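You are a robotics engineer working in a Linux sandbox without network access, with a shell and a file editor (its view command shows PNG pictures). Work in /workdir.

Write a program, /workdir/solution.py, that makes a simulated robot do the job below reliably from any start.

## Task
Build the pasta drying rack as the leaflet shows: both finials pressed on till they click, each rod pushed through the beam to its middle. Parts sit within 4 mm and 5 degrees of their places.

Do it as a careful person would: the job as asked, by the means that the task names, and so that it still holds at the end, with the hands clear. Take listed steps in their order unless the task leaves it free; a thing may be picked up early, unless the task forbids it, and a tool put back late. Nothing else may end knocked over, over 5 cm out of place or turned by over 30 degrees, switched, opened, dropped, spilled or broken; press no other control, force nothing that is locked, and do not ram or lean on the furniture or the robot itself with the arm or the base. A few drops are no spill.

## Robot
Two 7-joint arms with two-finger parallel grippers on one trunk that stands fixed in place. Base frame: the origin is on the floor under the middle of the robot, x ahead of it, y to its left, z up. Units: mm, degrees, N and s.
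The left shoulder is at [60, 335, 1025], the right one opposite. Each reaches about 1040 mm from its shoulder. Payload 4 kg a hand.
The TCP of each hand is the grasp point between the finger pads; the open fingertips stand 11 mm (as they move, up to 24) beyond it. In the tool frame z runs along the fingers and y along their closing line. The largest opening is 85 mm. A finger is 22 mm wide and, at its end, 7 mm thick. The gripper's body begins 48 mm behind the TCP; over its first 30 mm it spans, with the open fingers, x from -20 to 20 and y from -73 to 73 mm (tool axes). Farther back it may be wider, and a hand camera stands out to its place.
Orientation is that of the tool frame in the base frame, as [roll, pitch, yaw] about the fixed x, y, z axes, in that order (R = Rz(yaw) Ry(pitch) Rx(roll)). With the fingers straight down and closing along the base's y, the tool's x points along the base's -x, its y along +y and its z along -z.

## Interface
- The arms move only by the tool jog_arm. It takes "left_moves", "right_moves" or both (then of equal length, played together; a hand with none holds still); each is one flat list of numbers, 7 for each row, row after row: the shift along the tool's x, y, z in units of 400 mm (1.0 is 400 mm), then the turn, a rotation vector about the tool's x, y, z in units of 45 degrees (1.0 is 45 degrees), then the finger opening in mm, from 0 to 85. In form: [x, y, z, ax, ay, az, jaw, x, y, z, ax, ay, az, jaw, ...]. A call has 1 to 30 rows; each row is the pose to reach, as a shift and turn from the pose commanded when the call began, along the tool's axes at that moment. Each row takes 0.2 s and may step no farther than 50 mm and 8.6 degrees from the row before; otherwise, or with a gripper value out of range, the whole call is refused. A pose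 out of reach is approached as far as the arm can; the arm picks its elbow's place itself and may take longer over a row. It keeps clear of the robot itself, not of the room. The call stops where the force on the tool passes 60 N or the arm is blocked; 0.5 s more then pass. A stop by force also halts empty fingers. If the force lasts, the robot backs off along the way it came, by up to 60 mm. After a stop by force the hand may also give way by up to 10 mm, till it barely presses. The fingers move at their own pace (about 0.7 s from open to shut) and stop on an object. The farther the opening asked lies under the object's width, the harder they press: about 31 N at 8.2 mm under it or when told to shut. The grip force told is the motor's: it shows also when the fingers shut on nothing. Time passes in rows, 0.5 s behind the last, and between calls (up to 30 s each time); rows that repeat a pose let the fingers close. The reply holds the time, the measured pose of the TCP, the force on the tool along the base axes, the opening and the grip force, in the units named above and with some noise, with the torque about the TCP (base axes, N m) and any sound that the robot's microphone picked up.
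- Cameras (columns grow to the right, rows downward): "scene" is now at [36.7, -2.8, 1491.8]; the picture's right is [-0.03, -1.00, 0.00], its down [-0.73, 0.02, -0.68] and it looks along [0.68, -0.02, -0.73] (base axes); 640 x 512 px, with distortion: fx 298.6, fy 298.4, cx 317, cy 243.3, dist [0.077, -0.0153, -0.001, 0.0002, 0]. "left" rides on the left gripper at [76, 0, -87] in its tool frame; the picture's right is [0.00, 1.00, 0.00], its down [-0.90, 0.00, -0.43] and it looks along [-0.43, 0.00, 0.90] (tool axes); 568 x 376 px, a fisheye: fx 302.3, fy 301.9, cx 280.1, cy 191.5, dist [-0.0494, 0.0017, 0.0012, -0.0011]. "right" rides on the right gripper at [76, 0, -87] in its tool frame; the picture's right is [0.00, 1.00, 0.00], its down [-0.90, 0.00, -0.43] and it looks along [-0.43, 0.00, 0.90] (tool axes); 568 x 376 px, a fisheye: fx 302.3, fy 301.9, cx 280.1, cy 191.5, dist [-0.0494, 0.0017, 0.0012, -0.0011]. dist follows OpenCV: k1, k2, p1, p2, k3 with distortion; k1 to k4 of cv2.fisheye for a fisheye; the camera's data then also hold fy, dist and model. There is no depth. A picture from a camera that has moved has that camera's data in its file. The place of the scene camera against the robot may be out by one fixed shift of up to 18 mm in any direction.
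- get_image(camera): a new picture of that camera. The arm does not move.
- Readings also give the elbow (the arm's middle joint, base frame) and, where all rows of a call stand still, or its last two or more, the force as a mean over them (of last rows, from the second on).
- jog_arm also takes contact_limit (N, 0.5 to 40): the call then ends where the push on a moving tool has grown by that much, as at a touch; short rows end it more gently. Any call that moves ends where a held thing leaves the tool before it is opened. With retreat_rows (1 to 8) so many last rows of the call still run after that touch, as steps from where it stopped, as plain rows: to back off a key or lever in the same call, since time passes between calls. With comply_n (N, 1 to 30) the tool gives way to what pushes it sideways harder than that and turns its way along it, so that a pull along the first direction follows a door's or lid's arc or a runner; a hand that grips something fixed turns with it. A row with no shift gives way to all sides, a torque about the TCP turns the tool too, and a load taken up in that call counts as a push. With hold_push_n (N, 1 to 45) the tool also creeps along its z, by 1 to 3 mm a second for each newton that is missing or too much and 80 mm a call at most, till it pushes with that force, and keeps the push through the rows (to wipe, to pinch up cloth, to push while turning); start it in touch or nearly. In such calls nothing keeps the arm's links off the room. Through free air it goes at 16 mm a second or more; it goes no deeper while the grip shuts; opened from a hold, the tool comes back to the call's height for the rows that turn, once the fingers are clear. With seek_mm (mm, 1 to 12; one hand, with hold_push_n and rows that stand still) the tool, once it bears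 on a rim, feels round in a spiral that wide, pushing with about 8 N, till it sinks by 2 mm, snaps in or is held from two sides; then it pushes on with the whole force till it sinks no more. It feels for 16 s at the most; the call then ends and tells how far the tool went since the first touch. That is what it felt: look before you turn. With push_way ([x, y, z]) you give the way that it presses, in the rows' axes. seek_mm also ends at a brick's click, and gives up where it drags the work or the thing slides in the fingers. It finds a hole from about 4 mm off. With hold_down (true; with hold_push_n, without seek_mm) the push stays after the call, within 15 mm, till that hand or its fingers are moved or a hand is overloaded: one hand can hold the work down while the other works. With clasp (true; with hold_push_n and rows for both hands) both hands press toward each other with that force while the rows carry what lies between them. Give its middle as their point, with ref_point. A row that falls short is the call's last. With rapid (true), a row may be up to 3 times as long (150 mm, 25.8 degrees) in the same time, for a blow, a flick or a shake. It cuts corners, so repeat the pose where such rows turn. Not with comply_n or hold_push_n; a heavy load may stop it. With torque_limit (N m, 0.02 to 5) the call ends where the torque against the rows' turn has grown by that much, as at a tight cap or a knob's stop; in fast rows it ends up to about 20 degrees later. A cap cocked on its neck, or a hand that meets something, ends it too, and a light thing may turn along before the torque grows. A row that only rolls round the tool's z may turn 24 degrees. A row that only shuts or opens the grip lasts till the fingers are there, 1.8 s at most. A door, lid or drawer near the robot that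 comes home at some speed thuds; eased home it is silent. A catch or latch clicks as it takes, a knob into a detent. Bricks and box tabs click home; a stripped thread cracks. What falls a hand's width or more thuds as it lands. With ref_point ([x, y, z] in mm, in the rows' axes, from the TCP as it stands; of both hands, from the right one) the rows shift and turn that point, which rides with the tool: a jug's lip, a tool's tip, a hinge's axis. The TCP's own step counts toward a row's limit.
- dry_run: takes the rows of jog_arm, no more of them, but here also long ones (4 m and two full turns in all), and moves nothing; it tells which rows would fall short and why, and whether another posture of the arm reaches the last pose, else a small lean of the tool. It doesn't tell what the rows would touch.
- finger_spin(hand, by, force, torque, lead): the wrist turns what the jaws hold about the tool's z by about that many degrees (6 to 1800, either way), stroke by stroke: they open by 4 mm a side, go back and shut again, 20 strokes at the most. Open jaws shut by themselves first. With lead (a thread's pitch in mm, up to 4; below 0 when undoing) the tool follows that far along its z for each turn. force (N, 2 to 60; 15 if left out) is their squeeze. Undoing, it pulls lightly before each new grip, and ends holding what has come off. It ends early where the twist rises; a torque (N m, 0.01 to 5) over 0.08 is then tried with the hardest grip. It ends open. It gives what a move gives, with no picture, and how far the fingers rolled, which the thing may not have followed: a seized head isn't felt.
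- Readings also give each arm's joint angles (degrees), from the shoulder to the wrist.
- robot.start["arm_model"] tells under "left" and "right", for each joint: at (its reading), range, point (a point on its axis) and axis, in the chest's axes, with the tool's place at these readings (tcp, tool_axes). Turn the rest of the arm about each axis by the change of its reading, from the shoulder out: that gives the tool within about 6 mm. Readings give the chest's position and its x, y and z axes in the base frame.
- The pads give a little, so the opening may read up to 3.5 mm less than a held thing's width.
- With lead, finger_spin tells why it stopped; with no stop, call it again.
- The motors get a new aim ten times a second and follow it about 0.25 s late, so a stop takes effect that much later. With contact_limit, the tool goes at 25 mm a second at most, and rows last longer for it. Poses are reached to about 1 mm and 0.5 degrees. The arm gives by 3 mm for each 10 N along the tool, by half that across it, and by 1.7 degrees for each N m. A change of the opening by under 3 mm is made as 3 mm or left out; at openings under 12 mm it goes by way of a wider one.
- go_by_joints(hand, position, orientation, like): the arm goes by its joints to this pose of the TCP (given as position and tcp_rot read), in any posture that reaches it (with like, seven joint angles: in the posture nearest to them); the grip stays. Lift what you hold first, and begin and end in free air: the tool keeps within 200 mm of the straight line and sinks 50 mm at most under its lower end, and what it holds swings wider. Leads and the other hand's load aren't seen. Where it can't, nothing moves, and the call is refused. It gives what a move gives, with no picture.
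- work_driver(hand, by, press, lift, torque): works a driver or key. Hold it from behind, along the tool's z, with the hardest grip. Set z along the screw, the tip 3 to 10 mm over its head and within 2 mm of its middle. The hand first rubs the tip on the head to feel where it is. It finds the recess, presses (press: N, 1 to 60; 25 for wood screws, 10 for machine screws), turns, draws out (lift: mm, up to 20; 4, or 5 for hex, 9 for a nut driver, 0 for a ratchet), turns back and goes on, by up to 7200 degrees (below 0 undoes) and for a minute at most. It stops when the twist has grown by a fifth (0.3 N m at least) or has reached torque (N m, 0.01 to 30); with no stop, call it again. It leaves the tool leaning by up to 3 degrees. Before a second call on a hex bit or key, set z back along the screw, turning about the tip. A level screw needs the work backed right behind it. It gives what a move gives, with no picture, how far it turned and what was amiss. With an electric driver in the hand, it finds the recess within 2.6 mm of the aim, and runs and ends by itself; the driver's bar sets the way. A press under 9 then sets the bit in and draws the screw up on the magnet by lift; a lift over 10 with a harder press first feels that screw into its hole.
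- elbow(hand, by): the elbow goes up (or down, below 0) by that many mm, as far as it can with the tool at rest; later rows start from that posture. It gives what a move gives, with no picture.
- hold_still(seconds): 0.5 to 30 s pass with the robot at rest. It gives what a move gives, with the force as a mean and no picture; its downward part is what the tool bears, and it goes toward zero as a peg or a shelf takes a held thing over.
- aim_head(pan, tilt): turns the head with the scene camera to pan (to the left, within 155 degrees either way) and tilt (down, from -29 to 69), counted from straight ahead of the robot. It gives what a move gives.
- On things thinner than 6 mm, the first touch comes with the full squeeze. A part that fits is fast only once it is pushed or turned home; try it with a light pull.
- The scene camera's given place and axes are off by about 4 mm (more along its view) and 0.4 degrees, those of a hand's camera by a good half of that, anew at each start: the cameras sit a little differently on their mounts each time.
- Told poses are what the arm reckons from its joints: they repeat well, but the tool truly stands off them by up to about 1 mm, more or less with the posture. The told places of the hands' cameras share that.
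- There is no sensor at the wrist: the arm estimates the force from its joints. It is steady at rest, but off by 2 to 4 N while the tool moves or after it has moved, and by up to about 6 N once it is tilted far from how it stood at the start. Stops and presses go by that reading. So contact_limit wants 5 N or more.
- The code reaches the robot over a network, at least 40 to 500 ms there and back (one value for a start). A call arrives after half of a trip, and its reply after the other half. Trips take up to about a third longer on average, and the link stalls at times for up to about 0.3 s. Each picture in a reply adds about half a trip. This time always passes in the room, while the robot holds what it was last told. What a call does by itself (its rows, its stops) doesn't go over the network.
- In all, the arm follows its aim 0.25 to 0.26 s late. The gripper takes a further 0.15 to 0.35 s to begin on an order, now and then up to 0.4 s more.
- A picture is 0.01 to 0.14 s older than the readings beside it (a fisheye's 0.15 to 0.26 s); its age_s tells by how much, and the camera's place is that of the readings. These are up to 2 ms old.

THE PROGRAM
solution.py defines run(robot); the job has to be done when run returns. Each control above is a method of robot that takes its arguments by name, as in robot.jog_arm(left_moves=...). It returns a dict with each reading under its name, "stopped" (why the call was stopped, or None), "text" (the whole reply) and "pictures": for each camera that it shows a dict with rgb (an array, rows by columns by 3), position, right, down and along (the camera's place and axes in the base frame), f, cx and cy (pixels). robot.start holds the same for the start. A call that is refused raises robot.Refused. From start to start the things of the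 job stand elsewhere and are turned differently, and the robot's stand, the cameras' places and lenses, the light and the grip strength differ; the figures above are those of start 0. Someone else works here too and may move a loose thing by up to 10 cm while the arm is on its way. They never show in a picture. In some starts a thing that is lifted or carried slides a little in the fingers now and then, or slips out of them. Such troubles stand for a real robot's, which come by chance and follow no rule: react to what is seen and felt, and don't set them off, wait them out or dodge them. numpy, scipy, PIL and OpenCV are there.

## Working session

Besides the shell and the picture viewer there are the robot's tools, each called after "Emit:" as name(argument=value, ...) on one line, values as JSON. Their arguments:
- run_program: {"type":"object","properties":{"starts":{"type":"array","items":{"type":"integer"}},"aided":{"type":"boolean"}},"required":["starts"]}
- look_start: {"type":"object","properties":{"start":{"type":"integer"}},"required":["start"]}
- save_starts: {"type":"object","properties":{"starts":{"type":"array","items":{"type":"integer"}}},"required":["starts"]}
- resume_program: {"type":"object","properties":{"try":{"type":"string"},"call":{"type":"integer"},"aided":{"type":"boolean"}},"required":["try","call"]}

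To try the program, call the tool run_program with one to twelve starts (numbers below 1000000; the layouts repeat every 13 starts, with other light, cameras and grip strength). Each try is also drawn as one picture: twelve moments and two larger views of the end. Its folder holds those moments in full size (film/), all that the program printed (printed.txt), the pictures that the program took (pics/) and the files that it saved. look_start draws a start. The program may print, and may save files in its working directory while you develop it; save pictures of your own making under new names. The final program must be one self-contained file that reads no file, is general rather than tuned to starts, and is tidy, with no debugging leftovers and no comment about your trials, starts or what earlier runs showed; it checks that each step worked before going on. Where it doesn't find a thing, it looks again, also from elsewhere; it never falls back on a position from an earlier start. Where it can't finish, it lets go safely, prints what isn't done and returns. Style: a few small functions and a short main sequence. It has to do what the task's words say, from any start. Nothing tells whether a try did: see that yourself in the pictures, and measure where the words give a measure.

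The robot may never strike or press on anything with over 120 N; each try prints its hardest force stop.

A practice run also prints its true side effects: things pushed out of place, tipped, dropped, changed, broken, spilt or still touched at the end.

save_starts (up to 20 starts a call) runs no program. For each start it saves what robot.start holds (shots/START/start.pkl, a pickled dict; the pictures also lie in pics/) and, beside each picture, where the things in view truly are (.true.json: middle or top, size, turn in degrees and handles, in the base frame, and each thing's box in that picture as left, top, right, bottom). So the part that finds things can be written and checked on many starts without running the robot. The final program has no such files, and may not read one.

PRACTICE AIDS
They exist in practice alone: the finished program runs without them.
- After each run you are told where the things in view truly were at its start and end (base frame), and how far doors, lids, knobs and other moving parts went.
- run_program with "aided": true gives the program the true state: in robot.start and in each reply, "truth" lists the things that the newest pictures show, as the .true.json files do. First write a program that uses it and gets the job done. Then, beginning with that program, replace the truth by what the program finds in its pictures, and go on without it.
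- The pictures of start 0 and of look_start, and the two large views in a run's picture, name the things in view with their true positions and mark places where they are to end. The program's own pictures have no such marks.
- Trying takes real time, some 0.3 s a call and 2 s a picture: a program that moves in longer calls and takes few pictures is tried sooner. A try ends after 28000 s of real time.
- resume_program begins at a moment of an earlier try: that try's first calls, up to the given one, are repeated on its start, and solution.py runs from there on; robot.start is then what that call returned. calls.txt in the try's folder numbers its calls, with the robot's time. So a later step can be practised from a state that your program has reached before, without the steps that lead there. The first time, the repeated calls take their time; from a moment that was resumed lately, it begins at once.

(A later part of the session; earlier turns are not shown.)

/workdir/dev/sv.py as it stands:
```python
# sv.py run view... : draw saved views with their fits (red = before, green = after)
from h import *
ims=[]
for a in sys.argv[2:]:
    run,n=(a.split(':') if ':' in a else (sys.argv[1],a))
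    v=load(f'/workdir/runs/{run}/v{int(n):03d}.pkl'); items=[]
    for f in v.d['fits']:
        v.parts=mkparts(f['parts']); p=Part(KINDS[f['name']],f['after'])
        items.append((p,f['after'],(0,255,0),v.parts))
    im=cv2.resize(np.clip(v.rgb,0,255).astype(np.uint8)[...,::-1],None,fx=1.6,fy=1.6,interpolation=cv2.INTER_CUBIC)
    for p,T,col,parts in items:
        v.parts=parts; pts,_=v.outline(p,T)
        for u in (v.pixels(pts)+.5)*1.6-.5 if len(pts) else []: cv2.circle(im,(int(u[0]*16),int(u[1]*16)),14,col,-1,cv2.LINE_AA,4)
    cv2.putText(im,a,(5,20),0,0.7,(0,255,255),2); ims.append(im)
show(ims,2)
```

```bash
cd /workdir; c(){ sed 's/ q\[[^]]*\]//; s/, /,/g; s/  */ /g' | cut -c1-${1:-170}; }; sed -n '70,100p;160,175p' runs/024_start4/log.txt | c | grep -v 'rod share\|look v'; echo ------; sed -n '353,507p' runs/024_start4/log.txt | grep -v ' gbj\|look v' | sed 's/| fin[^|]*//g' | c 150
```

```text
STEP 1 upright 45
 88.3 l gbj [709.4,320.4,1053.4] F[0.7,1.6,-1.3] w43.9/0.0 dq 2 
 91.9 l gbj [315.0,566.7,1030.1] F[2.2,-0.4,0.3] w43.9/0.1 dq 3 
 94.2 r gbj [376.5,-190.3,982.6] F[-1.3,-2.7,0.7] w85.3/0.1 dq 2 
 96.7 r gbj [565.7,-263.7,853.0] F[-0.8,-3.9,-0.8] w85.3/0.0 dq 0 
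 98.3 r move [563.0,-227.7,805.1] F[-0.7,-4.7,-1.4] w40.3/0.0 e[0.1,-0.5,0.6,0.1,-0.2,-0.4] 
 T 
 fit v11 upright share 0.92 weak 0.56 d[0.0,1.2,0.7,0.0,-0.0,-0.0] at [562.8,-212.0,754.6]
 100.7 r move [563.9,-227.1,806.3] F[-0.2,-2.7,0.3] w40.3/0.1 e[0.1,0.4,-0.2,0.0,0.1,0.3] 
 102.9 r move [563.5,-227.3,767.5] F[1.7,-5.0,0.6] w40.3/0.0 e[-0.6,-0.0,0.2,-0.1,-0.1,0.0] cl 
 104.4 r move [563.4,-227.4,767.6] F[-1.0,-4.1,1.7] w28.1/42.7 
 EXC move Trouble the right hand has lost its part
TROUBLE the right hand has lost its part
 108.4 r gbj [373.9,-171.5,969.0] F[-0.7,-2.8,1.1] w0.0/29.8 dq 2 
 110.8 r gbj [231.8,-258.3,1029.9] F[-1.1,-3.1,0.3] w0.0/30.0 dq 0 
 113.0 l gbj [516.0,493.9,1071.4] F[-1.0,1.0,0.2] w43.9/0.1 dq 0 
 115.4 l gbj [646.3,302.9,1080.0] F[-0.6,1.1,-0.3] w43.9/0.0 dq 1 
 117.1 l move [646.2,303.4,1080.0] F[-0.6,1.1,-0.5] w85.3/0.0 
 T 
 121.2 l gbj [514.7,496.6,1070.8] F[0.7,-0.2,0.7] w85.3/0.2 dq 0 
 123.6 l gbj [315.0,566.3,1029.8] F[0.5,0.1,-0.9] w85.3/0.2 dq 0 
 126.6 r gbj [550.0,-61.5,1050.9] F[-1.4,-0.5,0.5] w0.0/30.3 dq 0 
 T 
 130.8 r gbj [641.2,-337.0,1079.9] F[-1.5,-3.4,1.1] w0.0/29.8 dq 3 
 T 
 fit v13 base share 0.99 weak 0.97 d[-3.7,-1.5,-0.4,-0.0,-0.0,-1.1] at [793.6,-34.7,753.1]
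 fit v13 beam share 0.99 weak 0.99 d[-1.7,0.4,-0.1,0.0,-0.0,-0.1] at [650.8,-14.0,754.9]
STEP 1 upright 99
 235.0 r gbj [576.7,-415.6,916.7] F[-1.8,-4.5,0.1] w0.0/29.8 dq 2 
 242.5 r gbj [564.3,-263.4,852.7] F[0.2,-2.7,1.8] w0.0/29.9 dq 3 
 244.1 r move [563.0,-228.5,805.4] F[-0.8,-4.3,1.3] w44.6/0.0 e[-0.2,-0.1,-0.0,-0.2,0.1,-0.2] 
 T 
 fit v21 upright share 0.31 weak 0.10 d[-0.1,-0.2,0.2,0.0,-0.0,0.7] at [562.4,-213.6,754.1]
TROUBLE the upright is not where it should be
 247.2 r move [564.5,-263.8,853.4] F[-0.5,-2.1,0.0] w44.6/0.0 e[0.3,0.1,-0.5,0.2,-0.1,0.3] 
 249.6 r gbj [374.9,-190.0,983.0] F[0.0,-3.1,1.5] w44.6/0.0 dq 2 
------
STEP 5 rod 230
 481.1 l move [691.9,383.2,807.5] F[0.4,1.7,-0.4] w28.4/0.0 e[0.2,-0.4,0.2,0.2,0.1,0.1] 
 T bea [795,-35,932] -107 0 [917,947] 
 fit v41 rod share 1.00 weak 1.00 d[1.6,-1.7,0.3,-0.0,-0.0,-0.2] at [765.1,380.5,756.2]
 483.6 l move [693.2,381.2,808.3] F[1.1,1.7,-0.6] w28.4/0.0 e[0.4,0.2,-0.3,-0.1,0.1,0.3] 
 485.8 l move [693.1,381.9,769.3] F[0.6,1.1,0.2] w28.4/0.0 e[-0.4,-0.5,0.3,-0.0,-0.1,-0.3] cl 
 487.1 l move [693.1,382.0,769.3] F[0.7,1.2,0.3] w11.5/42.6 
 489.2 l move [693.4,380.9,860.4] F[0.0,0.3,-1.8] w11.5/42.5 e[0.7,0.5,-0.3,-0.0,-0.1,-0.3] 
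 492.5 l move [599.0,144.1,986.8] F[0.9,1.9,-2.3] w11.5/42.8 e[0.3,-0.3,-0.3,-0.0,0.0,-0.2] 
 T bea [795,-35,932] -107 0 [917,947] | rod [668,123,973] -107 90 [967,979] 
 fit v42 beam share 0.91 weak 0.78 d[-0.2,-0.1,0.7,-0.1,-0.0,0.1] at [795.2,-35.9,932.7]
 fit v42 rod share 0.95 weak 0.87 d[0.0,0.5,-0.1,-0.1,0.1,0.0] at [667.3,122.2,972.8]
 fit v42 rod share 0.94 weak 0.80 d[-0.3,0.5,0.1,-0.2,0.2,-0.0] at [667.3,122.2,972.6]
 495.7 l move [641.1,131.0,945.4] F[0.2,1.2,-1.1] w11.5/42.5 e[0.1,0.3,0.6,-0.2,-0.2,-0.1] 
 T bea [795,-35,932] -107 0 [917,947] | rod [710,110,932] -107 90 [926,938] 
 fit v43 beam share 0.96 weak 0.88 d[-0.0,0.4,0.4,-0.1,-0.1,0.0] at [795.2,-35.5,932.4]
 fit v43 rod share 0.94 weak 0.84 d[-0.0,-0.1,-0.0,0.0,0.0,0.0] at [709.5,110.0,932.5]
 fit v43 rod share 0.95 weak 0.84 d[-0.5,-0.1,0.2,0.0,0.3,0.0] at [709.5,110.1,932.2]
 498.4 l move [641.1,131.5,945.6] F[0.0,1.2,-1.7] w11.5/42.3 e[0.5,-0.1,0.3,0.0,0.0,0.3] 
 500.1 l move [658.2,126.4,946.0] F[-3.8,1.3,-0.9] w11.5/42.7 e[-0.7,-0.1,-1.5,-0.2,-0.1,-0.1] cl 
 T bea [803,-37,933] -107 3 [917,948] | rod [727,106,930] -107 87 [919,940] 
 fit v44 beam share 0.94 weak 0.87 d[7.6,-2.1,0.9,0.1,0.1,-0.5] at [802.8,-37.6,932.9]
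 502.8 l move [641.7,131.4,945.0] F[1.5,-0.1,0.1] w11.5/43.0 e[-0.0,-0.1,0.9,0.1,0.1,-0.0] 
 503.7 l move [640.9,132.2,947.5] F[0.8,0.0,-0.6] w11.5/43.0 e[0.1,-0.7,0.1,-0.2,-0.1,-0.1] 
 T bea [795,-35,932] -107 0 [917,947] | rod [710,111,931] -107 87 [921,942] 
 fit v45 beam share 0.96 weak 0.87 d[0.1,-0.1,0.3,-0.1,-0.0,-0.1] at [795.2,-35.6,932.3]
 fit v45 rod share 0.89 weak 0.59 d[-0.2,0.1,-0.0,0.0,-0.1,-0.1] at [709.4,110.7,933.9]
 fit v45 rod share 0.97 weak 0.84 d[0.2,0.1,0.3,0.1,-2.3,-0.1] at [709.3,110.8,931.1]
 506.2 l move [640.7,131.5,947.4] F[0.7,0.4,0.0] w11.5/42.5 e[-0.3,0.5,-0.1,0.2,0.1,0.2] 
 508.1 l move [659.4,126.7,948.5] F[-3.5,2.5,0.6] w11.5/43.1 e[0.0,-0.3,-1.4,-0.0,-0.1,-0.3] cl 
 T bea [804,-37,933] -107 3 [917,948] | rod [729,106,932] -107 87 [922,943] 
 fit v46 beam share 0.94 weak 0.85 d[8.6,-2.4,1.3,0.1,0.1,-0.5] at [803.9,-38.0,933.3]
 510.8 l move [641.6,131.0,947.2] F[1.6,1.8,-0.5] w11.5/42.7 e[0.5,0.2,0.9,0.1,-0.0,-0.1] 
 511.7 l move [641.4,132.6,942.7] F[0.3,1.6,0.3] w11.5/42.0 e[-0.6,-0.8,0.6,-0.2,0.0,0.4] 
 T bea [796,-35,932] -107 0 [917,947] | rod [711,111,927] -107 87 [917,937] 
 fit v47 beam share 0.95 weak 0.82 d[0.6,-0.0,0.2,-0.1,-0.1,-0.0] at [795.8,-35.7,932.2]
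 fit v47 rod share 0.79 weak 0.13 d[0.1,-0.2,0.5,-0.0,-0.1,0.0] at [710.4,110.9,929.5]
 fit v47 rod share 0.95 weak 0.84 d[0.4,-0.2,0.9,0.0,-2.3,0.1] at [710.4,110.9,926.7]
 514.2 l move [640.8,131.6,943.5] F[0.7,2.0,-1.0] w11.5/43.0 e[-0.1,0.4,0.1,0.1,-0.2,0.1] 
 T bea [796,-35,932] -107 0 [917,947] | rod [711,111,930] -107 90 [924,937] 
 fit v48 beam share 0.93 weak 0.80 d[-0.1,0.0,0.0,-0.1,-0.1,-0.0] at [795.7,-35.6,932.0]
 fit v48 rod share 0.94 weak 0.81 d[0.0,-0.0,-0.3,-0.0,0.1,0.0] at [710.2,110.3,929.8]
 fit v48 rod share 0.93 weak 0.80 d[0.1,-0.0,-0.4,-0.0,0.1,0.0] at [710.2,110.3,929.9]
 516.7 l move [641.5,132.3,943.7] F[0.1,1.5,-0.9] w11.5/43.4 e[0.7,-0.4,-0.1,-0.1,-0.3,-0.3] 
 518.4 l move [658.8,126.5,943.2] F[-3.6,3.6,-0.7] w11.5/43.1 e[-0.9,0.1,-1.0,-0.0,0.4,0.0] cl 
 T bea [804,-37,933] -107 3 [917,948] | rod [728,106,930] -107 90 [924,936] 
 fit v49 beam share 0.96 weak 0.91 d[7.8,-2.3,1.2,0.1,0.1,-0.4] at [803.6,-37.9,933.2]
 521.1 l move [642.9,132.1,943.3] F[1.5,0.7,-1.0] w11.5/43.0 e[0.6,-0.2,1.3,0.0,0.0,-0.0] 
 522.1 l move [640.5,131.5,949.6] F[1.1,1.7,-1.9] w11.5/42.8 e[0.1,0.6,-0.5,0.1,-0.2,0.1] 
 T bea [796,-35,932] -107 0 [917,947] | rod [710,111,936] -107 90 [929,943] 
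 fit v50 beam share 0.94 weak 0.82 d[0.2,0.1,0.3,-0.1,-0.0,0.0] at [795.9,-35.6,932.3]
 fit v50 rod share 0.93 weak 0.80 d[0.0,-0.1,-0.0,0.1,0.0,-0.0] at [710.0,110.6,935.9]
 fit v50 rod share 0.92 weak 0.78 d[-0.3,-0.1,0.1,0.1,0.2,-0.0] at [710.0,110.6,935.7]
 524.6 l move [641.3,132.2,949.5] F[0.9,1.5,-1.8] w11.5/42.7 e[0.2,-0.3,-0.0,0.3,-0.1,0.0] 
 526.3 l move [658.9,125.9,949.3] F[-2.8,3.2,-0.5] w11.5/43.2 e[-0.9,0.6,-0.9,-0.0,0.5,0.1] cl 
 T bea [803,-38,933] -107 3 [917,948] | rod [729,105,936] -107 90 [930,943] 
 fit v51 beam share 0.97 weak 0.91 d[7.7,-2.9,1.3,0.1,0.2,-0.5] at [803.6,-38.5,933.3]
 529.0 l move [643.0,132.3,949.2] F[2.2,0.3,0.2] w11.5/43.1 e[0.8,-0.6,1.4,-0.5,-0.3,0.1] 
 529.9 l move [640.6,132.4,941.8] F[0.9,1.5,0.4] w11.5/42.2 e[-0.1,-0.3,-0.8,0.1,0.1,-0.4] 
 T bea [796,-35,932] -107 0 [917,947] | rod [711,112,929] -106 90 [923,935] 
 fit v52 beam share 0.96 weak 0.85 d[0.0,-0.2,0.3,-0.1,-0.1,-0.0] at [795.9,-35.8,932.3]
 fit v52 rod share 0.95 weak 0.84 d[0.1,0.1,0.1,0.0,0.0,-0.0] at [710.4,111.6,928.8]
 fit v52 rod share 0.94 weak 0.83 d[-0.1,0.1,0.2,-0.0,0.1,-0.0] at [710.4,111.6,928.7]
 532.4 l move [641.1,130.7,941.1] F[0.7,1.9,-0.3] w11.5/42.6 e[-0.1,1.2,0.4,-0.1,-0.4,0.0] 
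 534.1 l move [658.8,126.7,941.7] F[-3.4,2.4,0.2] w11.5/42.4 e[-0.9,-0.1,-1.4,-0.0,0.4,0.3] cl 
 T bea [804,-38,933] -107 3 [917,949] | rod [729,106,929] -107 90 [923,935] 
 fit v53 beam share 0.97 weak 0.92 d[8.2,-2.5,1.3,0.1,0.1,-0.4] at [804.2,-38.2,933.3]
 536.8 l move [641.6,131.0,940.9] F[2.0,1.1,-1.2] w11.5/42.6 e[0.1,-0.4,0.4,-0.0,0.1,0.0] 
 537.6 l move [641.6,129.9,945.3] F[1.1,0.9,-2.2] w11.5/42.9 e[0.6,-0.2,0.8,-0.1,-0.3,0.0] 
 T bea [796,-35,932] -107 0 [917,947] | rod [711,109,932] -107 89 [925,939] 
 fit v54 beam share 0.94 weak 0.81 d[0.0,-0.0,0.2,-0.1,-0.1,0.0] at [796.0,-35.8,932.2]
 fit v54 rod share 0.94 weak 0.84 d[-0.1,-0.0,-0.2,0.0,-0.0,0.0] at [710.5,108.5,931.3]
 fit v54 rod share 0.94 weak 0.83 d[-0.1,-0.1,-0.2,0.0,0.0,0.0] at [710.5,108.5,931.3]
 540.2 l move [641.0,129.7,945.2] F[0.9,1.0,-1.8] w11.5/42.8 e[0.2,0.0,0.2,0.1,0.2,-0.4] 
 541.9 l move [658.7,124.6,945.8] F[-2.5,3.3,-1.0] w11.5/42.5 e[-0.4,-0.2,-1.3,0.2,-0.0,0.1] cl 
 T bea [803,-38,933] -107 3 [917,948] | rod [729,104,933] -106 90 [927,939] 
 fit v55 beam share 0.97 weak 0.91 d[6.8,-2.2,1.1,0.1,0.1,-0.4] at [802.8,-38.0,933.1]
 544.6 l move [642.0,128.8,945.6] F[1.1,1.1,-2.0] w11.5/42.6 e[1.1,0.6,0.7,-0.0,-0.3,0.5] 
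 545.5 l move [641.3,134.3,944.2] F[0.3,0.7,-2.0] w11.5/42.8 e[-1.3,-0.5,0.1,-0.4,0.1,-0.4] 
 T bea [796,-35,932] -107 0 [917,947] | rod [711,113,931] -107 90 [925,937] 
 fit v56 beam share 0.94 weak 0.82 d[-0.3,0.1,0.4,-0.1,-0.0,-0.0] at [795.7,-35.7,932.4]
 fit v56 rod share 0.95 weak 0.84 d[-0.0,0.1,-0.1,0.0,0.0,-0.0] at [710.8,113.1,931.4]
 fit v56 rod share 0.95 weak 0.84 d[0.0,0.1,-0.2,0.0,-0.0,-0.1] at [710.8,113.1,931.5]
 548.0 l move [641.9,133.3,945.3] F[-0.5,2.2,-2.1] w11.5/42.8 e[0.0,0.5,0.3,0.2,-0.2,0.1] 
 549.7 l move [659.4,127.8,945.4] F[-3.1,1.9,-1.0] w11.5/42.2 e[-1.0,0.7,-1.0,-0.1,0.2,0.1] cl 
 T bea [796,-34,932] -107 0 [917,947] | rod [730,107,932] -107 90 [926,938] 
 fit v57 beam share 0.95 weak 0.82 d[0.2,0.9,-0.1,-0.1,-0.1,-0.1] at [795.9,-34.8,931.9]
 552.6 l move [669.2,125.2,945.2] F[-1.0,0.8,-1.5] w11.5/43.0 e[-0.4,0.3,-0.0,-0.0,0.2,0.1] cl 
 553.5 l move [669.7,125.1,951.7] F[0.3,1.0,-3.5] w11.5/42.9 e[-0.3,0.3,0.1,0.2,-0.4,-0.0] 
 559.7 l move [762.0,98.0,949.1] F[-1.7,1.7,-4.4] w11.5/42.5 e[0.9,-0.4,0.4,0.1,-0.3,-0.1] cl 
 560.6 l move [761.3,98.5,946.8] F[-0.4,2.0,-3.6] w11.5/43.0 e[0.7,-0.7,-0.9,-0.1,-0.2,0.4] 
 T bea [801,-36,932] -107 1 [917,948] | rod [830,76,933] -107 89 [926,940] 
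 fit v58 beam share 0.99 weak 0.97 d[5.4,-0.4,0.6,0.0,0.4,-0.4] at [801.1,-36.1,932.6]
 563.1 l move [762.4,99.3,949.7] F[0.0,0.9,-3.5] w11.5/43.1 e[0.2,-0.1,0.2,-0.2,-0.0,-0.1] 
 564.2 l move [766.8,97.7,949.6] F[-1.3,1.4,-2.6] w11.5/43.1 e[-0.3,0.1,-0.5,-0.1,0.1,-0.1] cl 
 565.8 l move [766.8,98.0,946.6] F[-0.5,0.1,-0.6] w11.5/43.3 e[0.4,-0.2,0.2,-0.1,0.2,0.1] 
 T bea [800,-34,933] -107 1 [917,948] | rod [836,77,932] -107 89 [924,940] 
 fit v59 beam share 0.96 weak 0.83 d[-0.7,1.9,0.5,-0.0,0.3,0.2] at [800.3,-34.2,932.5]
 568.7 l move [767.0,98.3,945.0] F[0.3,1.2,-1.6] w28.4/0.0 
 571.1 l move [687.5,122.6,1019.5] F[1.6,0.5,-1.1] w28.4/0.0 e[0.7,0.4,-0.5,0.1,0.0,-0.1] 
 T bea [796,-34,932] -107 0 [917,947] | rod [832,75,932] -109 90 [926,937] 
 fit v60 beam share 0.92 weak 0.81 d[-4.3,-0.9,0.3,-0.1,-0.1,0.2] at [796.1,-35.0,932.3]
 fit v60 rod share 0.92 weak 0.81 d[1.2,-0.1,-0.0,0.0,0.0,-1.6] at [831.8,74.7,932.1]
 fit v60 rod share 0.92 weak 0.81 d[0.0,-0.1,-0.0,0.0,0.0,-1.6] at [831.9,74.7,932.1]
 576.6 l move [761.2,98.2,983.7] F[1.1,1.2,-0.1] w28.4/0.1 e[0.5,-0.0,0.3,-0.3,-0.2,0.2] 
 T bea [796,-34,932] -107 0 [917,947] | rod [832,75,932] -109 90 [926,937] 
 fit v61 rod share 0.95 weak 0.92 d[-0.2,0.1,-0.0,0.0,0.0,-0.2] at [831.7,74.8,932.1]
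 579.0 l move [760.8,98.4,983.9] F[1.0,1.2,-0.4] w28.4/0.1 e[0.4,0.2,-0.1,-0.1,-0.2,0.0] 
 581.2 l move [760.5,98.8,945.0] F[0.9,1.1,0.7] w28.4/0.0 e[-0.5,-0.1,0.3,0.1,0.2,-0.4] cl 
 582.5 l move [760.5,98.9,945.1] F[0.9,1.1,0.7] w11.5/42.8 
 584.2 l move [759.6,95.5,943.6] F[0.9,2.1,0.0] w11.5/43.1 e[0.3,1.1,0.3,-0.0,-0.2,0.0] 
 585.0 l move [757.6,97.8,943.4] F[0.7,0.6,0.2] w11.5/43.2 e[0.1,-0.6,0.3,-0.1,-0.2,0.1] cl 
 585.9 l move [757.9,97.0,946.2] F[0.3,1.0,-0.7] w11.5/43.2 e[0.5,0.1,-0.4,0.2,0.2,0.4] 
 T bea [795,-35,932] -106 0 [917,947] | rod [830,75,933] -107 90 [927,939] 
 fit v62 beam share 0.91 weak 0.78 d[-1.7,-0.1,0.6,-0.1,-0.2,0.3] at [794.4,-35.2,932.6]
 588.4 l move [757.5,96.7,943.7] F[0.0,1.1,0.6] w11.5/42.3 e[-0.1,-0.5,0.1,-0.0,-0.2,-0.2] 
 589.3 l move [754.2,97.0,943.6] F[-0.1,1.1,0.3] w11.5/42.7 e[-0.5,0.2,-0.3,-0.1,0.2,-0.3] cl 
 590.2 l move [755.2,96.3,946.2] F[-0.1,0.9,-0.9] w11.5/42.7 e[0.8,0.6,0.1,0.3,0.0,0.1] 
 T bea [795,-35,932] -107 0 [917,947] | rod [827,76,932] -106 90 [926,938] 
 fit v63 beam share 0.98 weak 0.94 d[0.3,-0.3,-0.1,-0.2,-0.2,-0.2] at [794.7,-35.4,931.9]
 593.0 l move [754.8,96.6,945.9] F[-0.2,0.7,-0.8] w28.4/0.1 
 595.3 l move [686.4,116.9,1030.1] F[0.0,1.3,-1.0] w28.4/0.0 e[-0.3,-0.7,-0.4,0.1,-0.0,0.0] 
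 T bea [795,-35,932] -107 0 [917,947] | rod [827,76,932] -106 90 [926,937] 
 fit v64 beam share 0.94 weak 0.83 d[0.2,-0.2,0.3,-0.1,-0.0,0.0] at [794.8,-35.7,932.3]
 fit v64 rod share 0.90 weak 0.82 d[0.5,-0.1,-0.0,-0.0,0.0,0.5] at [827.3,75.0,932.1]
 fit v64 rod share 0.90 weak 0.82 d[0.0,-0.1,-0.0,-0.0,0.0,0.5] at [827.3,75.0,932.1]
STEP 6 rod 337
```

```bash
cd /workdir; c(){ sed 's/ q\[[^]]*\]//; s/, /,/g; s/  */ /g' | cut -c1-${1:-170}; }; sed -n '673,776p' runs/024_start4/log.txt | grep -v ' gbj\|look v' | sed 's/| fin[^|]*//g' | awk '/^ *T /{n=split($0,a,"|"); print a[1] "|" a[n-1] "|" a[n]; next} {print}' | c 150
```

```text
STEP 9 rod 454
 778.9 r move [680.5,-301.7,807.2] F[-2.3,-2.8,-0.1] w27.7/0.0 e[0.4,-0.2,0.8,0.1,-0.2,0.1] 
 T bea [796,-35,932] -107 0 [917,947] | rod [810,12,932] -107 90 [924,939] | rod [801,-20,932] -107 90 [924,939] 
 fit v89 rod share 1.00 weak 0.99 d[3.0,1.1,0.6,0.0,-0.0,-0.0] at [753.4,-287.8,756.6]
 781.3 r move [682.7,-301.0,808.3] F[-2.3,-3.8,0.1] w27.7/0.0 e[0.2,0.0,-0.1,0.1,-0.2,0.1] 
 783.5 r move [682.7,-300.9,770.2] F[-2.5,-2.2,0.7] w27.7/0.1 e[0.1,-0.1,-0.1,-0.1,0.2,-0.2] cl 
 785.0 r move [682.5,-301.0,770.0] F[-2.0,-2.5,1.4] w11.5/42.3 
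 787.2 r move [683.3,-301.5,860.6] F[-2.7,-1.3,-0.1] w11.5/43.2 e[0.8,0.6,0.0,0.1,-0.1,0.1] 
 798.4 r move [561.7,17.0,985.7] F[-1.1,-3.4,0.9] w11.5/43.1 e[0.4,0.9,0.4,0.4,0.1,0.0] 
 T bea [796,-35,932] -107 0 [917,947] | rod [801,-20,932] -107 90 [924,939] | rod [629,-3,971] -107 90 [965,978] 
 fit v90 beam share 0.87 weak 0.77 d[2.9,2.8,1.3,0.0,-0.0,0.2] at [798.7,-33.1,933.3]
 fit v90 rod share 0.57 weak 0.26 d[-0.1,-0.7,-0.4,0.6,0.1,-0.4] at [630.9,-1.8,972.3]
 fit v90 rod share 0.58 weak 0.15 d[-5.9,-1.0,2.6,0.7,2.7,-0.2] at [629.8,-1.2,969.2]
 801.5 r move [606.1,7.2,946.8] F[-2.3,-1.8,-1.1] w11.5/43.0 e[-0.1,-0.4,-0.4,-0.3,-0.1,0.2] 
 T bea [796,-35,932] -107 0 [917,947] | rod [801,-20,932] -107 90 [924,939] | rod [673,-14,933] -108 90 [926,939] 
 fit v91 beam share 0.90 weak 0.82 d[0.0,-0.4,1.2,-0.0,-0.1,-0.0] at [798.7,-33.5,933.2]
 fit v91 rod share 0.63 weak 0.30 d[-0.0,-0.2,-0.1,-0.0,0.1,0.1] at [674.5,-12.8,933.8]
 fit v91 rod share 0.76 weak 0.35 d[-3.2,-0.6,1.7,-0.1,1.5,0.3] at [674.0,-12.5,932.0]
 804.0 r move [607.1,5.4,950.3] F[-3.1,-1.8,0.4] w11.5/42.6 e[0.2,0.1,-0.4,0.0,-0.2,-0.0] 
 T bea [796,-35,932] -107 0 [917,947] | rod [801,-20,932] -107 90 [924,939] | rod [674,-16,934] -107 88 [925,943] 
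 fit v92 beam share 0.92 weak 0.83 d[-0.4,0.2,1.1,-0.0,-0.1,0.0] at [798.3,-33.3,933.1]
 fit v92 rod share 0.89 weak 0.68 d[-0.3,-0.5,-0.1,-0.1,-0.0,0.3] at [675.0,-13.5,932.9]
 fit v92 rod share 0.89 weak 0.56 d[0.8,-0.8,-0.7,-0.1,-0.5,0.4] at [675.2,-13.5,933.5]
 806.5 r move [607.2,5.2,950.0] F[-2.8,-1.8,0.2] w11.5/43.1 e[0.2,-0.2,0.0,-0.2,-0.1,0.1] 
 808.2 r move [625.5,-0.5,950.6] F[-6.7,-2.4,1.5] w11.5/43.0 e[0.0,-0.0,-1.0,0.1,0.2,-0.1] cl 
 T bea [805,-38,933] -107 3 [917,948] | rod [809,-23,932] -108 87 [919,945] | rod [692,-21,935] -107 89 [926,943] 
 fit v93 beam share 0.90 weak 0.78 d[9.0,-2.4,2.7,0.1,0.2,-0.0] at [807.3,-35.8,934.7]
 810.9 r move [608.1,4.7,949.1] F[-1.4,-0.7,1.8] w11.5/43.0 e[0.1,0.2,1.4,0.1,-0.2,0.1] 
 811.8 r move [607.3,5.2,952.1] F[-2.7,-1.7,0.3] w11.5/42.6 e[0.3,-0.2,0.0,-0.2,0.1,0.1] 
 T bea [796,-35,932] -107 0 [917,947] | rod [801,-20,932] -107 90 [924,939] | rod [674,-16,936] -107 89 [928,944] 
 fit v94 beam share 0.87 weak 0.76 d[0.3,-0.1,1.2,-0.0,-0.1,0.0] at [798.6,-33.4,933.2]
 fit v94 rod share 0.93 weak 0.76 d[0.4,-0.4,0.3,-0.0,0.1,0.1] at [675.8,-13.5,935.4]
 fit v94 rod share 0.93 weak 0.73 d[2.2,-0.5,-0.6,-0.0,-0.6,0.2] at [676.2,-13.5,936.4]
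 814.3 r move [607.1,4.1,951.8] F[-2.0,-0.6,0.2] w11.5/42.8 e[0.4,0.5,0.4,0.2,0.1,-0.1] 
 816.0 r move [624.9,-1.2,951.9] F[-2.9,-1.0,0.7] w11.5/42.2 e[-0.6,0.5,-0.6,0.1,0.0,-0.0] cl 
 T bea [800,-37,932] -107 1 [917,948] | rod [805,-21,932] -107 89 [922,942] | rod [692,-21,936] -107 88 [927,945] 
 fit v95 beam share 0.91 weak 0.82 d[4.0,-0.8,1.6,0.0,0.2,-0.0] at [802.6,-34.2,933.6]
 818.8 r move [634.5,-3.7,951.8] F[-2.1,-0.9,-0.2] w11.5/43.1 e[-0.0,0.1,0.1,-0.2,-0.2,-0.4] cl 
 819.7 r move [635.3,-4.3,957.6] F[0.4,-0.7,-3.2] w11.5/42.8 e[-0.2,0.4,0.7,0.1,-0.2,0.3] 
 825.2 r move [724.9,-30.3,955.2] F[-4.5,-1.5,-1.3] w11.5/42.8 e[-0.9,-0.4,-1.0,-0.1,-0.1,0.2] cl 
 826.1 r move [723.6,-30.4,952.5] F[-3.1,-0.9,-3.3] w11.5/42.7 e[-0.0,0.0,-0.8,0.1,-0.4,-0.2] 
 T bea [803,-37,933] -107 3 [917,949] | rod [813,-23,932] -108 87 [919,945] | rod [790,-50,934] -107 86 [920,947] 
 fit v96 beam share 0.73 weak 0.41 d[7.4,-2.4,1.4,-0.0,0.1,-0.0] at [806.0,-35.8,933.4]
 828.5 r move [725.6,-31.2,954.3] F[-0.5,-1.8,-5.2] w11.5/42.7 e[-0.1,0.1,2.1,0.1,0.5,-0.1] 
 829.8 r move [733.0,-33.2,957.5] F[-3.5,-0.1,-4.8] w11.5/43.0 e[0.9,-0.1,-1.8,-0.2,-0.7,0.3] cl 
 830.7 r move [731.8,-32.7,952.0] F[-3.0,0.0,-1.3] w11.5/42.8 e[-0.7,-0.2,0.0,-0.0,0.5,-0.2] 
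 T bea [805,-38,933] -107 4 [917,949] | rod [814,-24,932] -108 86 [918,947] | rod [799,-53,934] -107 86 [921,946] 
 fit v97 beam share 0.64 weak 0.27 d[1.6,-0.9,2.0,-0.0,0.1,0.0] at [807.7,-36.7,934.0]
 833.1 r move [734.2,-34.2,954.2] F[0.6,-0.2,-5.6] w11.5/42.9 e[-0.2,0.1,2.4,-0.1,0.4,-0.0] 
 834.0 r move [734.9,-34.8,955.3] F[-0.8,-2.3,-8.6] w11.5/42.4 e[-0.6,0.5,0.4,0.2,-0.1,0.1] cl 
 834.9 r move [733.9,-33.6,954.9] F[-3.5,-0.7,-8.1] w11.5/42.7 e[0.9,-0.4,-1.8,-0.1,-0.7,0.0] 
 T bea [806,-38,934] -107 4 [918,950] | rod [815,-24,933] -108 86 [918,948] | rod [800,-53,934] -107 84 [918,950] 
 fit v98 beam share 0.52 weak 0.26 d[0.8,-0.0,2.6,-0.1,0.1,0.2] at [808.4,-36.7,934.6]
 838.6 r move [734.1,-33.2,955.0] F[-1.5,-0.2,1.9] w20.5/0.0 
 840.9 r move [657.7,-10.6,1033.3] F[-2.2,-1.0,0.8] w20.5/0.0 e[-1.0,1.0,-1.6,0.2,0.5,0.2] 
 T bea [793,-35,932] -106 0 [917,947] | rod [801,-20,932] -106 90 [924,939] | rod [784,-49,932] -106 90 [926,937] 
 fit v99 beam share 0.82 weak 0.67 d[-12.0,3.7,0.6,-0.0,-0.2,0.0] at [796.5,-33.0,932.6]
 fit v99 rod share 0.93 weak 0.90 d[-3.0,0.4,-0.0,0.0,0.0,0.0] at [787.0,-47.0,932.6]
 fit v99 rod share 0.93 weak 0.90 d[-0.0,0.4,-0.0,0.0,0.0,0.0] at [787.0,-47.0,932.6]
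 845.0 r move [715.7,-25.8,984.5] F[-2.3,-1.6,-0.2] w20.5/0.1 e[0.8,-0.2,0.1,0.2,0.3,0.2] 
 T bea [793,-35,932] -106 0 [917,947] | rod [801,-20,932] -106 90 [924,939] | rod [784,-49,932] -106 90 [926,937] 
 fit v100 rod share 0.96 weak 0.94 d[-0.7,-0.3,-0.0,-0.0,0.0,0.0] at [786.2,-47.0,932.6]
 847.4 r move [714.1,-26.1,984.4] F[-3.4,-1.2,1.2] w20.5/0.2 e[0.2,0.3,-0.3,0.1,-0.3,-0.1] 
 849.6 r move [714.6,-25.8,945.5] F[-2.3,-2.3,1.6] w20.5/0.1 e[-0.1,-0.2,0.6,0.1,-0.2,-0.1] cl 
 850.9 r move [714.7,-26.2,945.9] F[-2.2,-1.7,0.7] w11.5/42.6 
 851.8 r move [714.0,-26.0,948.8] F[-2.9,-2.0,-1.0] w11.5/42.5 e[-1.0,0.1,0.1,-0.0,-0.1,0.0] 
 853.0 r move [720.8,-27.3,949.4] F[-3.1,-3.2,-2.1] w11.5/43.3 e[0.3,-0.6,0.1,0.1,-0.0,0.2] cl 
 853.9 r move [720.1,-28.0,946.8] F[-2.6,-2.3,-1.2] w11.5/42.8 e[0.5,0.3,-0.5,0.3,-0.1,-0.2] 
 T bea [800,-35,933] -106 1 [917,948] | rod [808,-20,932] -107 89 [922,942] | rod [790,-49,933] -106 90 [926,939] 
 fit v101 beam share 0.89 weak 0.72 d[6.0,-0.2,1.2,0.0,0.3,0.1] at [802.5,-33.2,933.2]
 856.4 r move [720.9,-27.0,950.1] F[-2.1,-2.9,-2.1] w11.5/42.9 e[-0.5,0.5,0.3,-0.5,0.1,0.1] 
 857.7 r move [723.9,-27.5,950.0] F[-2.6,-3.3,-1.6] w11.5/42.4 e[-2.4,0.1,-1.3,-0.3,0.4,0.1] cl stopped in row 2 (right hand): the force on the tool c
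 858.6 r move [723.8,-27.5,948.7] F[-5.4,-5.5,-1.6] w11.5/42.5 e[1.2,0.2,-0.9,0.1,-0.4,0.0] 
 859.9 r move [723.7,-26.7,948.3] F[-3.1,-1.1,0.8] w20.5/0.0 
 862.2 r move [656.8,-7.2,1034.6] F[-2.7,-0.9,0.4] w20.5/0.1 e[0.0,-0.7,-0.8,0.2,0.1,0.1] 
 T bea [795,-34,932] -106 0 [917,947] | rod [803,-20,932] -108 90 [924,939] | rod [789,-50,932] -108 90 [926,937] 
 fit v102 beam share 0.92 weak 0.85 d[-5.0,0.6,0.9,-0.0,-0.1,-0.1] at [797.5,-32.6,932.9]
 fit v102 rod share 0.92 weak 0.90 d[1.4,0.0,-0.0,0.0,0.0,-1.6] at [792.0,-48.1,932.9]
 fit v102 rod share 0.92 weak 0.90 d[0.0,0.1,-0.0,0.0,0.0,-1.6] at [792.0,-48.1,932.9]
STEP 10 rod 530
```

```bash
cd /workdir/dev; python sv.py 024_start4 43 56
```

```text
(no output)
```

View /workdir/pics/a.png

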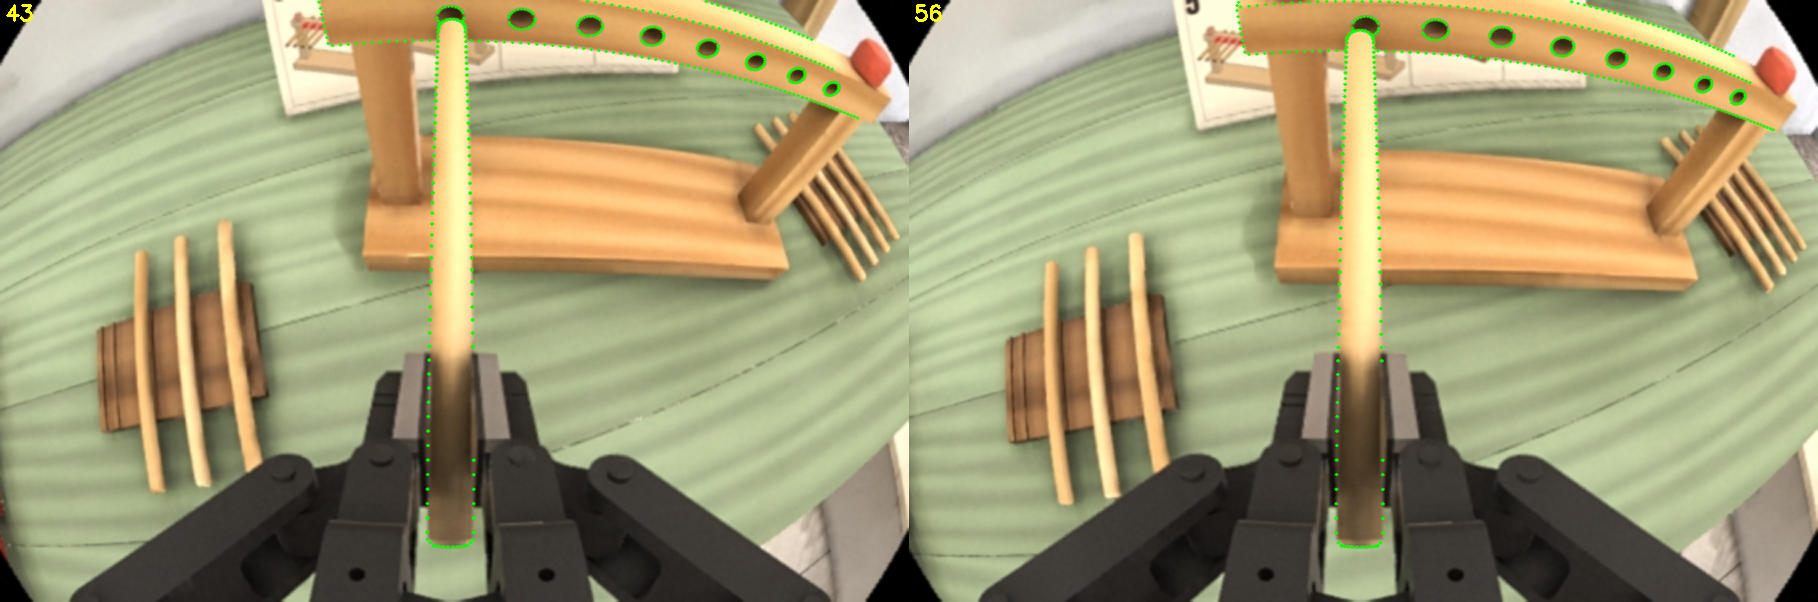

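```bash
cd /workdir/dev; grep -h pads ../runs/024_start*/log.txt; python sv.py 024_start4 90 91 93 98; cd ..;  c(){ sed 's/ q\[[^]]*\]//; s/, /,/g; s/  */ /g' | cut -c1-${1:-170}; }; sed -n '930,951p;1030,1056p' runs/024_start4/log.txt | grep -v ' gbj\|look v' | sed 's/| fin[^|]*//g' | awk '/^ *T /{n=split($0,a,"|"); print a[1] "|" a[n]; next} {print}' | c 150
```

```text
     fit v2 pads share 0.87 weak 0.72 d[0.7, -0.9, 3.8, -0.0, 0.0, 0.0] at [504.7, 199.7, 1005.4]
     fit v3 pads share 0.83 weak 0.63 d[-0.7, -2.0, 1.1, 0.0, -0.0, -0.0] at [420.7, -188.7, 1090.4]
     fit v2 pads share 0.91 weak 0.78 d[-2.6, 2.0, 4.8, 0.0, -0.0, 0.0] at [170.8, 664.5, 1059.4]
     fit v3 pads share 0.88 weak 0.68 d[1.4, -2.1, -0.6, 0.0, 0.0, -0.0] at [369.5, 59.9, 1006.6]
     fit v2 pads share 0.90 weak 0.72 d[0.2, 0.5, -0.3, -0.0, 0.0, 0.0] at [315.2, 567.0, 1082.0]
     fit v3 pads share 0.87 weak 0.64 d[-0.8, 3.3, 0.2, -0.0, 0.0, 0.0] at [432.9, -154.3, 1076.5]
     fit v2 pads share 0.87 weak 0.64 d[2.6, -0.3, -2.1, 0.0, 0.0, -0.0] at [448.2, 89.8, 1064.0]
     fit v3 pads share 0.88 weak 0.67 d[0.7, -1.7, 2.5, 0.0, -0.0, -0.0] at [470.1, -273.0, 1042.7]
STEP 12 rod 642
 1036.6 r move [703.3,-425.1,807.7] F[-4.3,-1.7,1.3] w28.4/0.0 e[0.8,-0.9,0.7,0.2,0.0,0.0] 
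 T bea [792,-34,932] -107 0 [917,947] | rod [767,-113,932] -107 90 [926,937] 
 fit v125 rod share 1.00 weak 0.99 d[1.5,2.9,0.4,0.0,-0.0,-0.9] at [774.8,-410.1,756.4]
 1039.0 r move [703.7,-422.1,808.2] F[-2.4,-2.0,-0.5] w28.4/0.0 e[0.2,-0.2,-0.2,-0.1,-0.1,0.2] 
 1041.2 r move [704.0,-422.0,769.7] F[-2.9,-1.5,0.9] w28.4/0.1 e[-0.0,-0.2,0.3,-0.2,0.3,-0.1] cl 
 1042.5 r move [703.9,-422.1,769.7] F[-3.1,-1.4,0.4] w11.5/43.0 
 1044.6 r move [704.3,-422.6,859.7] F[-0.2,-2.4,0.7] w11.5/42.9 e[0.1,0.4,0.5,0.4,-0.2,-0.1] 
 1056.2 r move [527.5,-71.8,980.6] F[-3.0,-1.4,-1.1] w11.5/42.7 e[-0.5,0.5,0.4,-0.1,0.0,0.1] 
 T bea [792,-34,932] -107 0 [917,947] | rod [595,-92,967] -107 90 [960,973] 
 fit v126 beam share 0.88 weak 0.76 d[0.0,0.1,1.2,0.0,-0.0,0.1] at [795.2,-31.6,933.2]
 fit v126 rod share 0.55 weak 0.28 d[-0.3,-0.7,-0.4,0.6,0.1,-0.3] at [596.4,-91.2,967.6]
 fit v126 rod share 0.65 weak 0.18 d[-4.8,-0.8,2.1,0.8,2.0,-0.3] at [596.3,-90.8,964.8]
TROUBLE the rod is not as it was in the hand
 EXC swing Refused it found no way there; nothing moved
 fit v136 rod share 0.98 weak 0.97 d[-0.6,-0.2,0.0,-0.0,-0.0,-0.1] at [755.6,-140.6,932.5]
 1156.5 r move [684.4,-117.7,983.4] F[-4.3,-1.0,0.9] w17.6/0.1 e[-0.2,-0.0,0.6,0.1,0.1,-0.1] 
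 1158.7 r move [683.9,-117.4,946.5] F[-1.8,-0.9,1.8] w17.6/0.1 e[0.1,-0.1,-0.6,0.1,-0.4,-0.0] cl 
 1160.2 r move [683.9,-117.6,946.7] F[-3.3,-2.2,1.8] w11.5/42.7 
 1161.1 r move [683.7,-119.8,949.5] F[-1.8,-3.3,-0.8] w11.5/42.3 e[-0.2,0.5,-0.2,-0.0,-0.0,-0.4] 
 1162.5 r move [692.6,-122.1,949.0] F[-2.7,-2.8,0.8] w11.5/43.0 e[0.7,0.1,0.8,0.2,0.3,0.2] cl 
 1163.4 r move [691.6,-121.3,946.7] F[-2.4,-1.2,0.9] w11.5/42.7 e[-0.1,-0.4,-1.0,-0.4,-0.2,0.0] 
 T bea [797,-33,932] -107 1 [917,948] | rod [762,-143,932] -107 90 [926,939] 
 fit v137 beam share 0.86 weak 0.55 d[3.5,1.0,1.2,0.0,0.1,-0.0] at [799.6,-31.4,933.2]
 1165.9 r move [692.5,-121.4,949.3] F[-3.7,-4.7,0.0] w11.5/42.7 e[-0.2,1.5,1.1,0.1,0.1,0.1] 
 1166.8 r move [695.1,-121.8,949.6] F[-6.1,-4.4,-2.5] w11.5/43.1 e[-0.2,1.1,0.6,-0.3,-0.0,0.1] cl 
 1167.7 r move [694.3,-121.7,947.7] F[-4.1,-7.0,1.3] w11.5/42.9 e[0.3,1.2,-0.7,0.0,-0.4,0.1] 
 T bea [800,-33,933] -107 2 [917,948] | rod [765,-143,933] -107 90 [926,939] 
 fit v138 beam share 0.90 weak 0.76 d[2.8,-0.0,1.0,-0.0,0.3,-0.1] at [802.4,-31.4,933.0]
 1170.1 r move [695.6,-121.2,949.7] F[-5.3,-8.2,-0.9] w11.5/43.2 e[-0.2,1.2,0.8,-0.1,0.0,0.1] 
 1171.0 r move [697.6,-121.1,949.7] F[-5.8,-8.3,1.7] w11.5/42.6 e[-0.5,0.6,0.4,-0.2,-0.1,0.1] cl 
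 1171.9 r move [697.0,-118.9,947.8] F[-4.2,-6.2,1.6] w11.5/42.8 e[-0.1,-1.4,-0.9,0.4,0.0,-0.2] {'heard': 'pop'}
 HEARD snap
 T bea [801,-30,933] -106 2 [918,949] | rod [768,-140,933] -107 90 [927,939] 
 fit v139 beam share 0.86 weak 0.60 d[1.5,3.0,0.7,0.0,0.3,0.3] at [803.9,-28.4,932.7]
 1175.4 r move [696.7,-119.4,947.7] F[-1.7,-2.8,1.0] w20.5/0.0 
 1177.7 r move [630.0,-96.5,1033.0] F[-1.6,-2.6,-0.6] w20.5/0.0 e[-0.0,-2.6,-0.9,1.1,0.7,-0.8] 
 T bea [794,-34,932] -107 0 [917,947] | rod [759,-144,932] -108 90 [926,937] 
```

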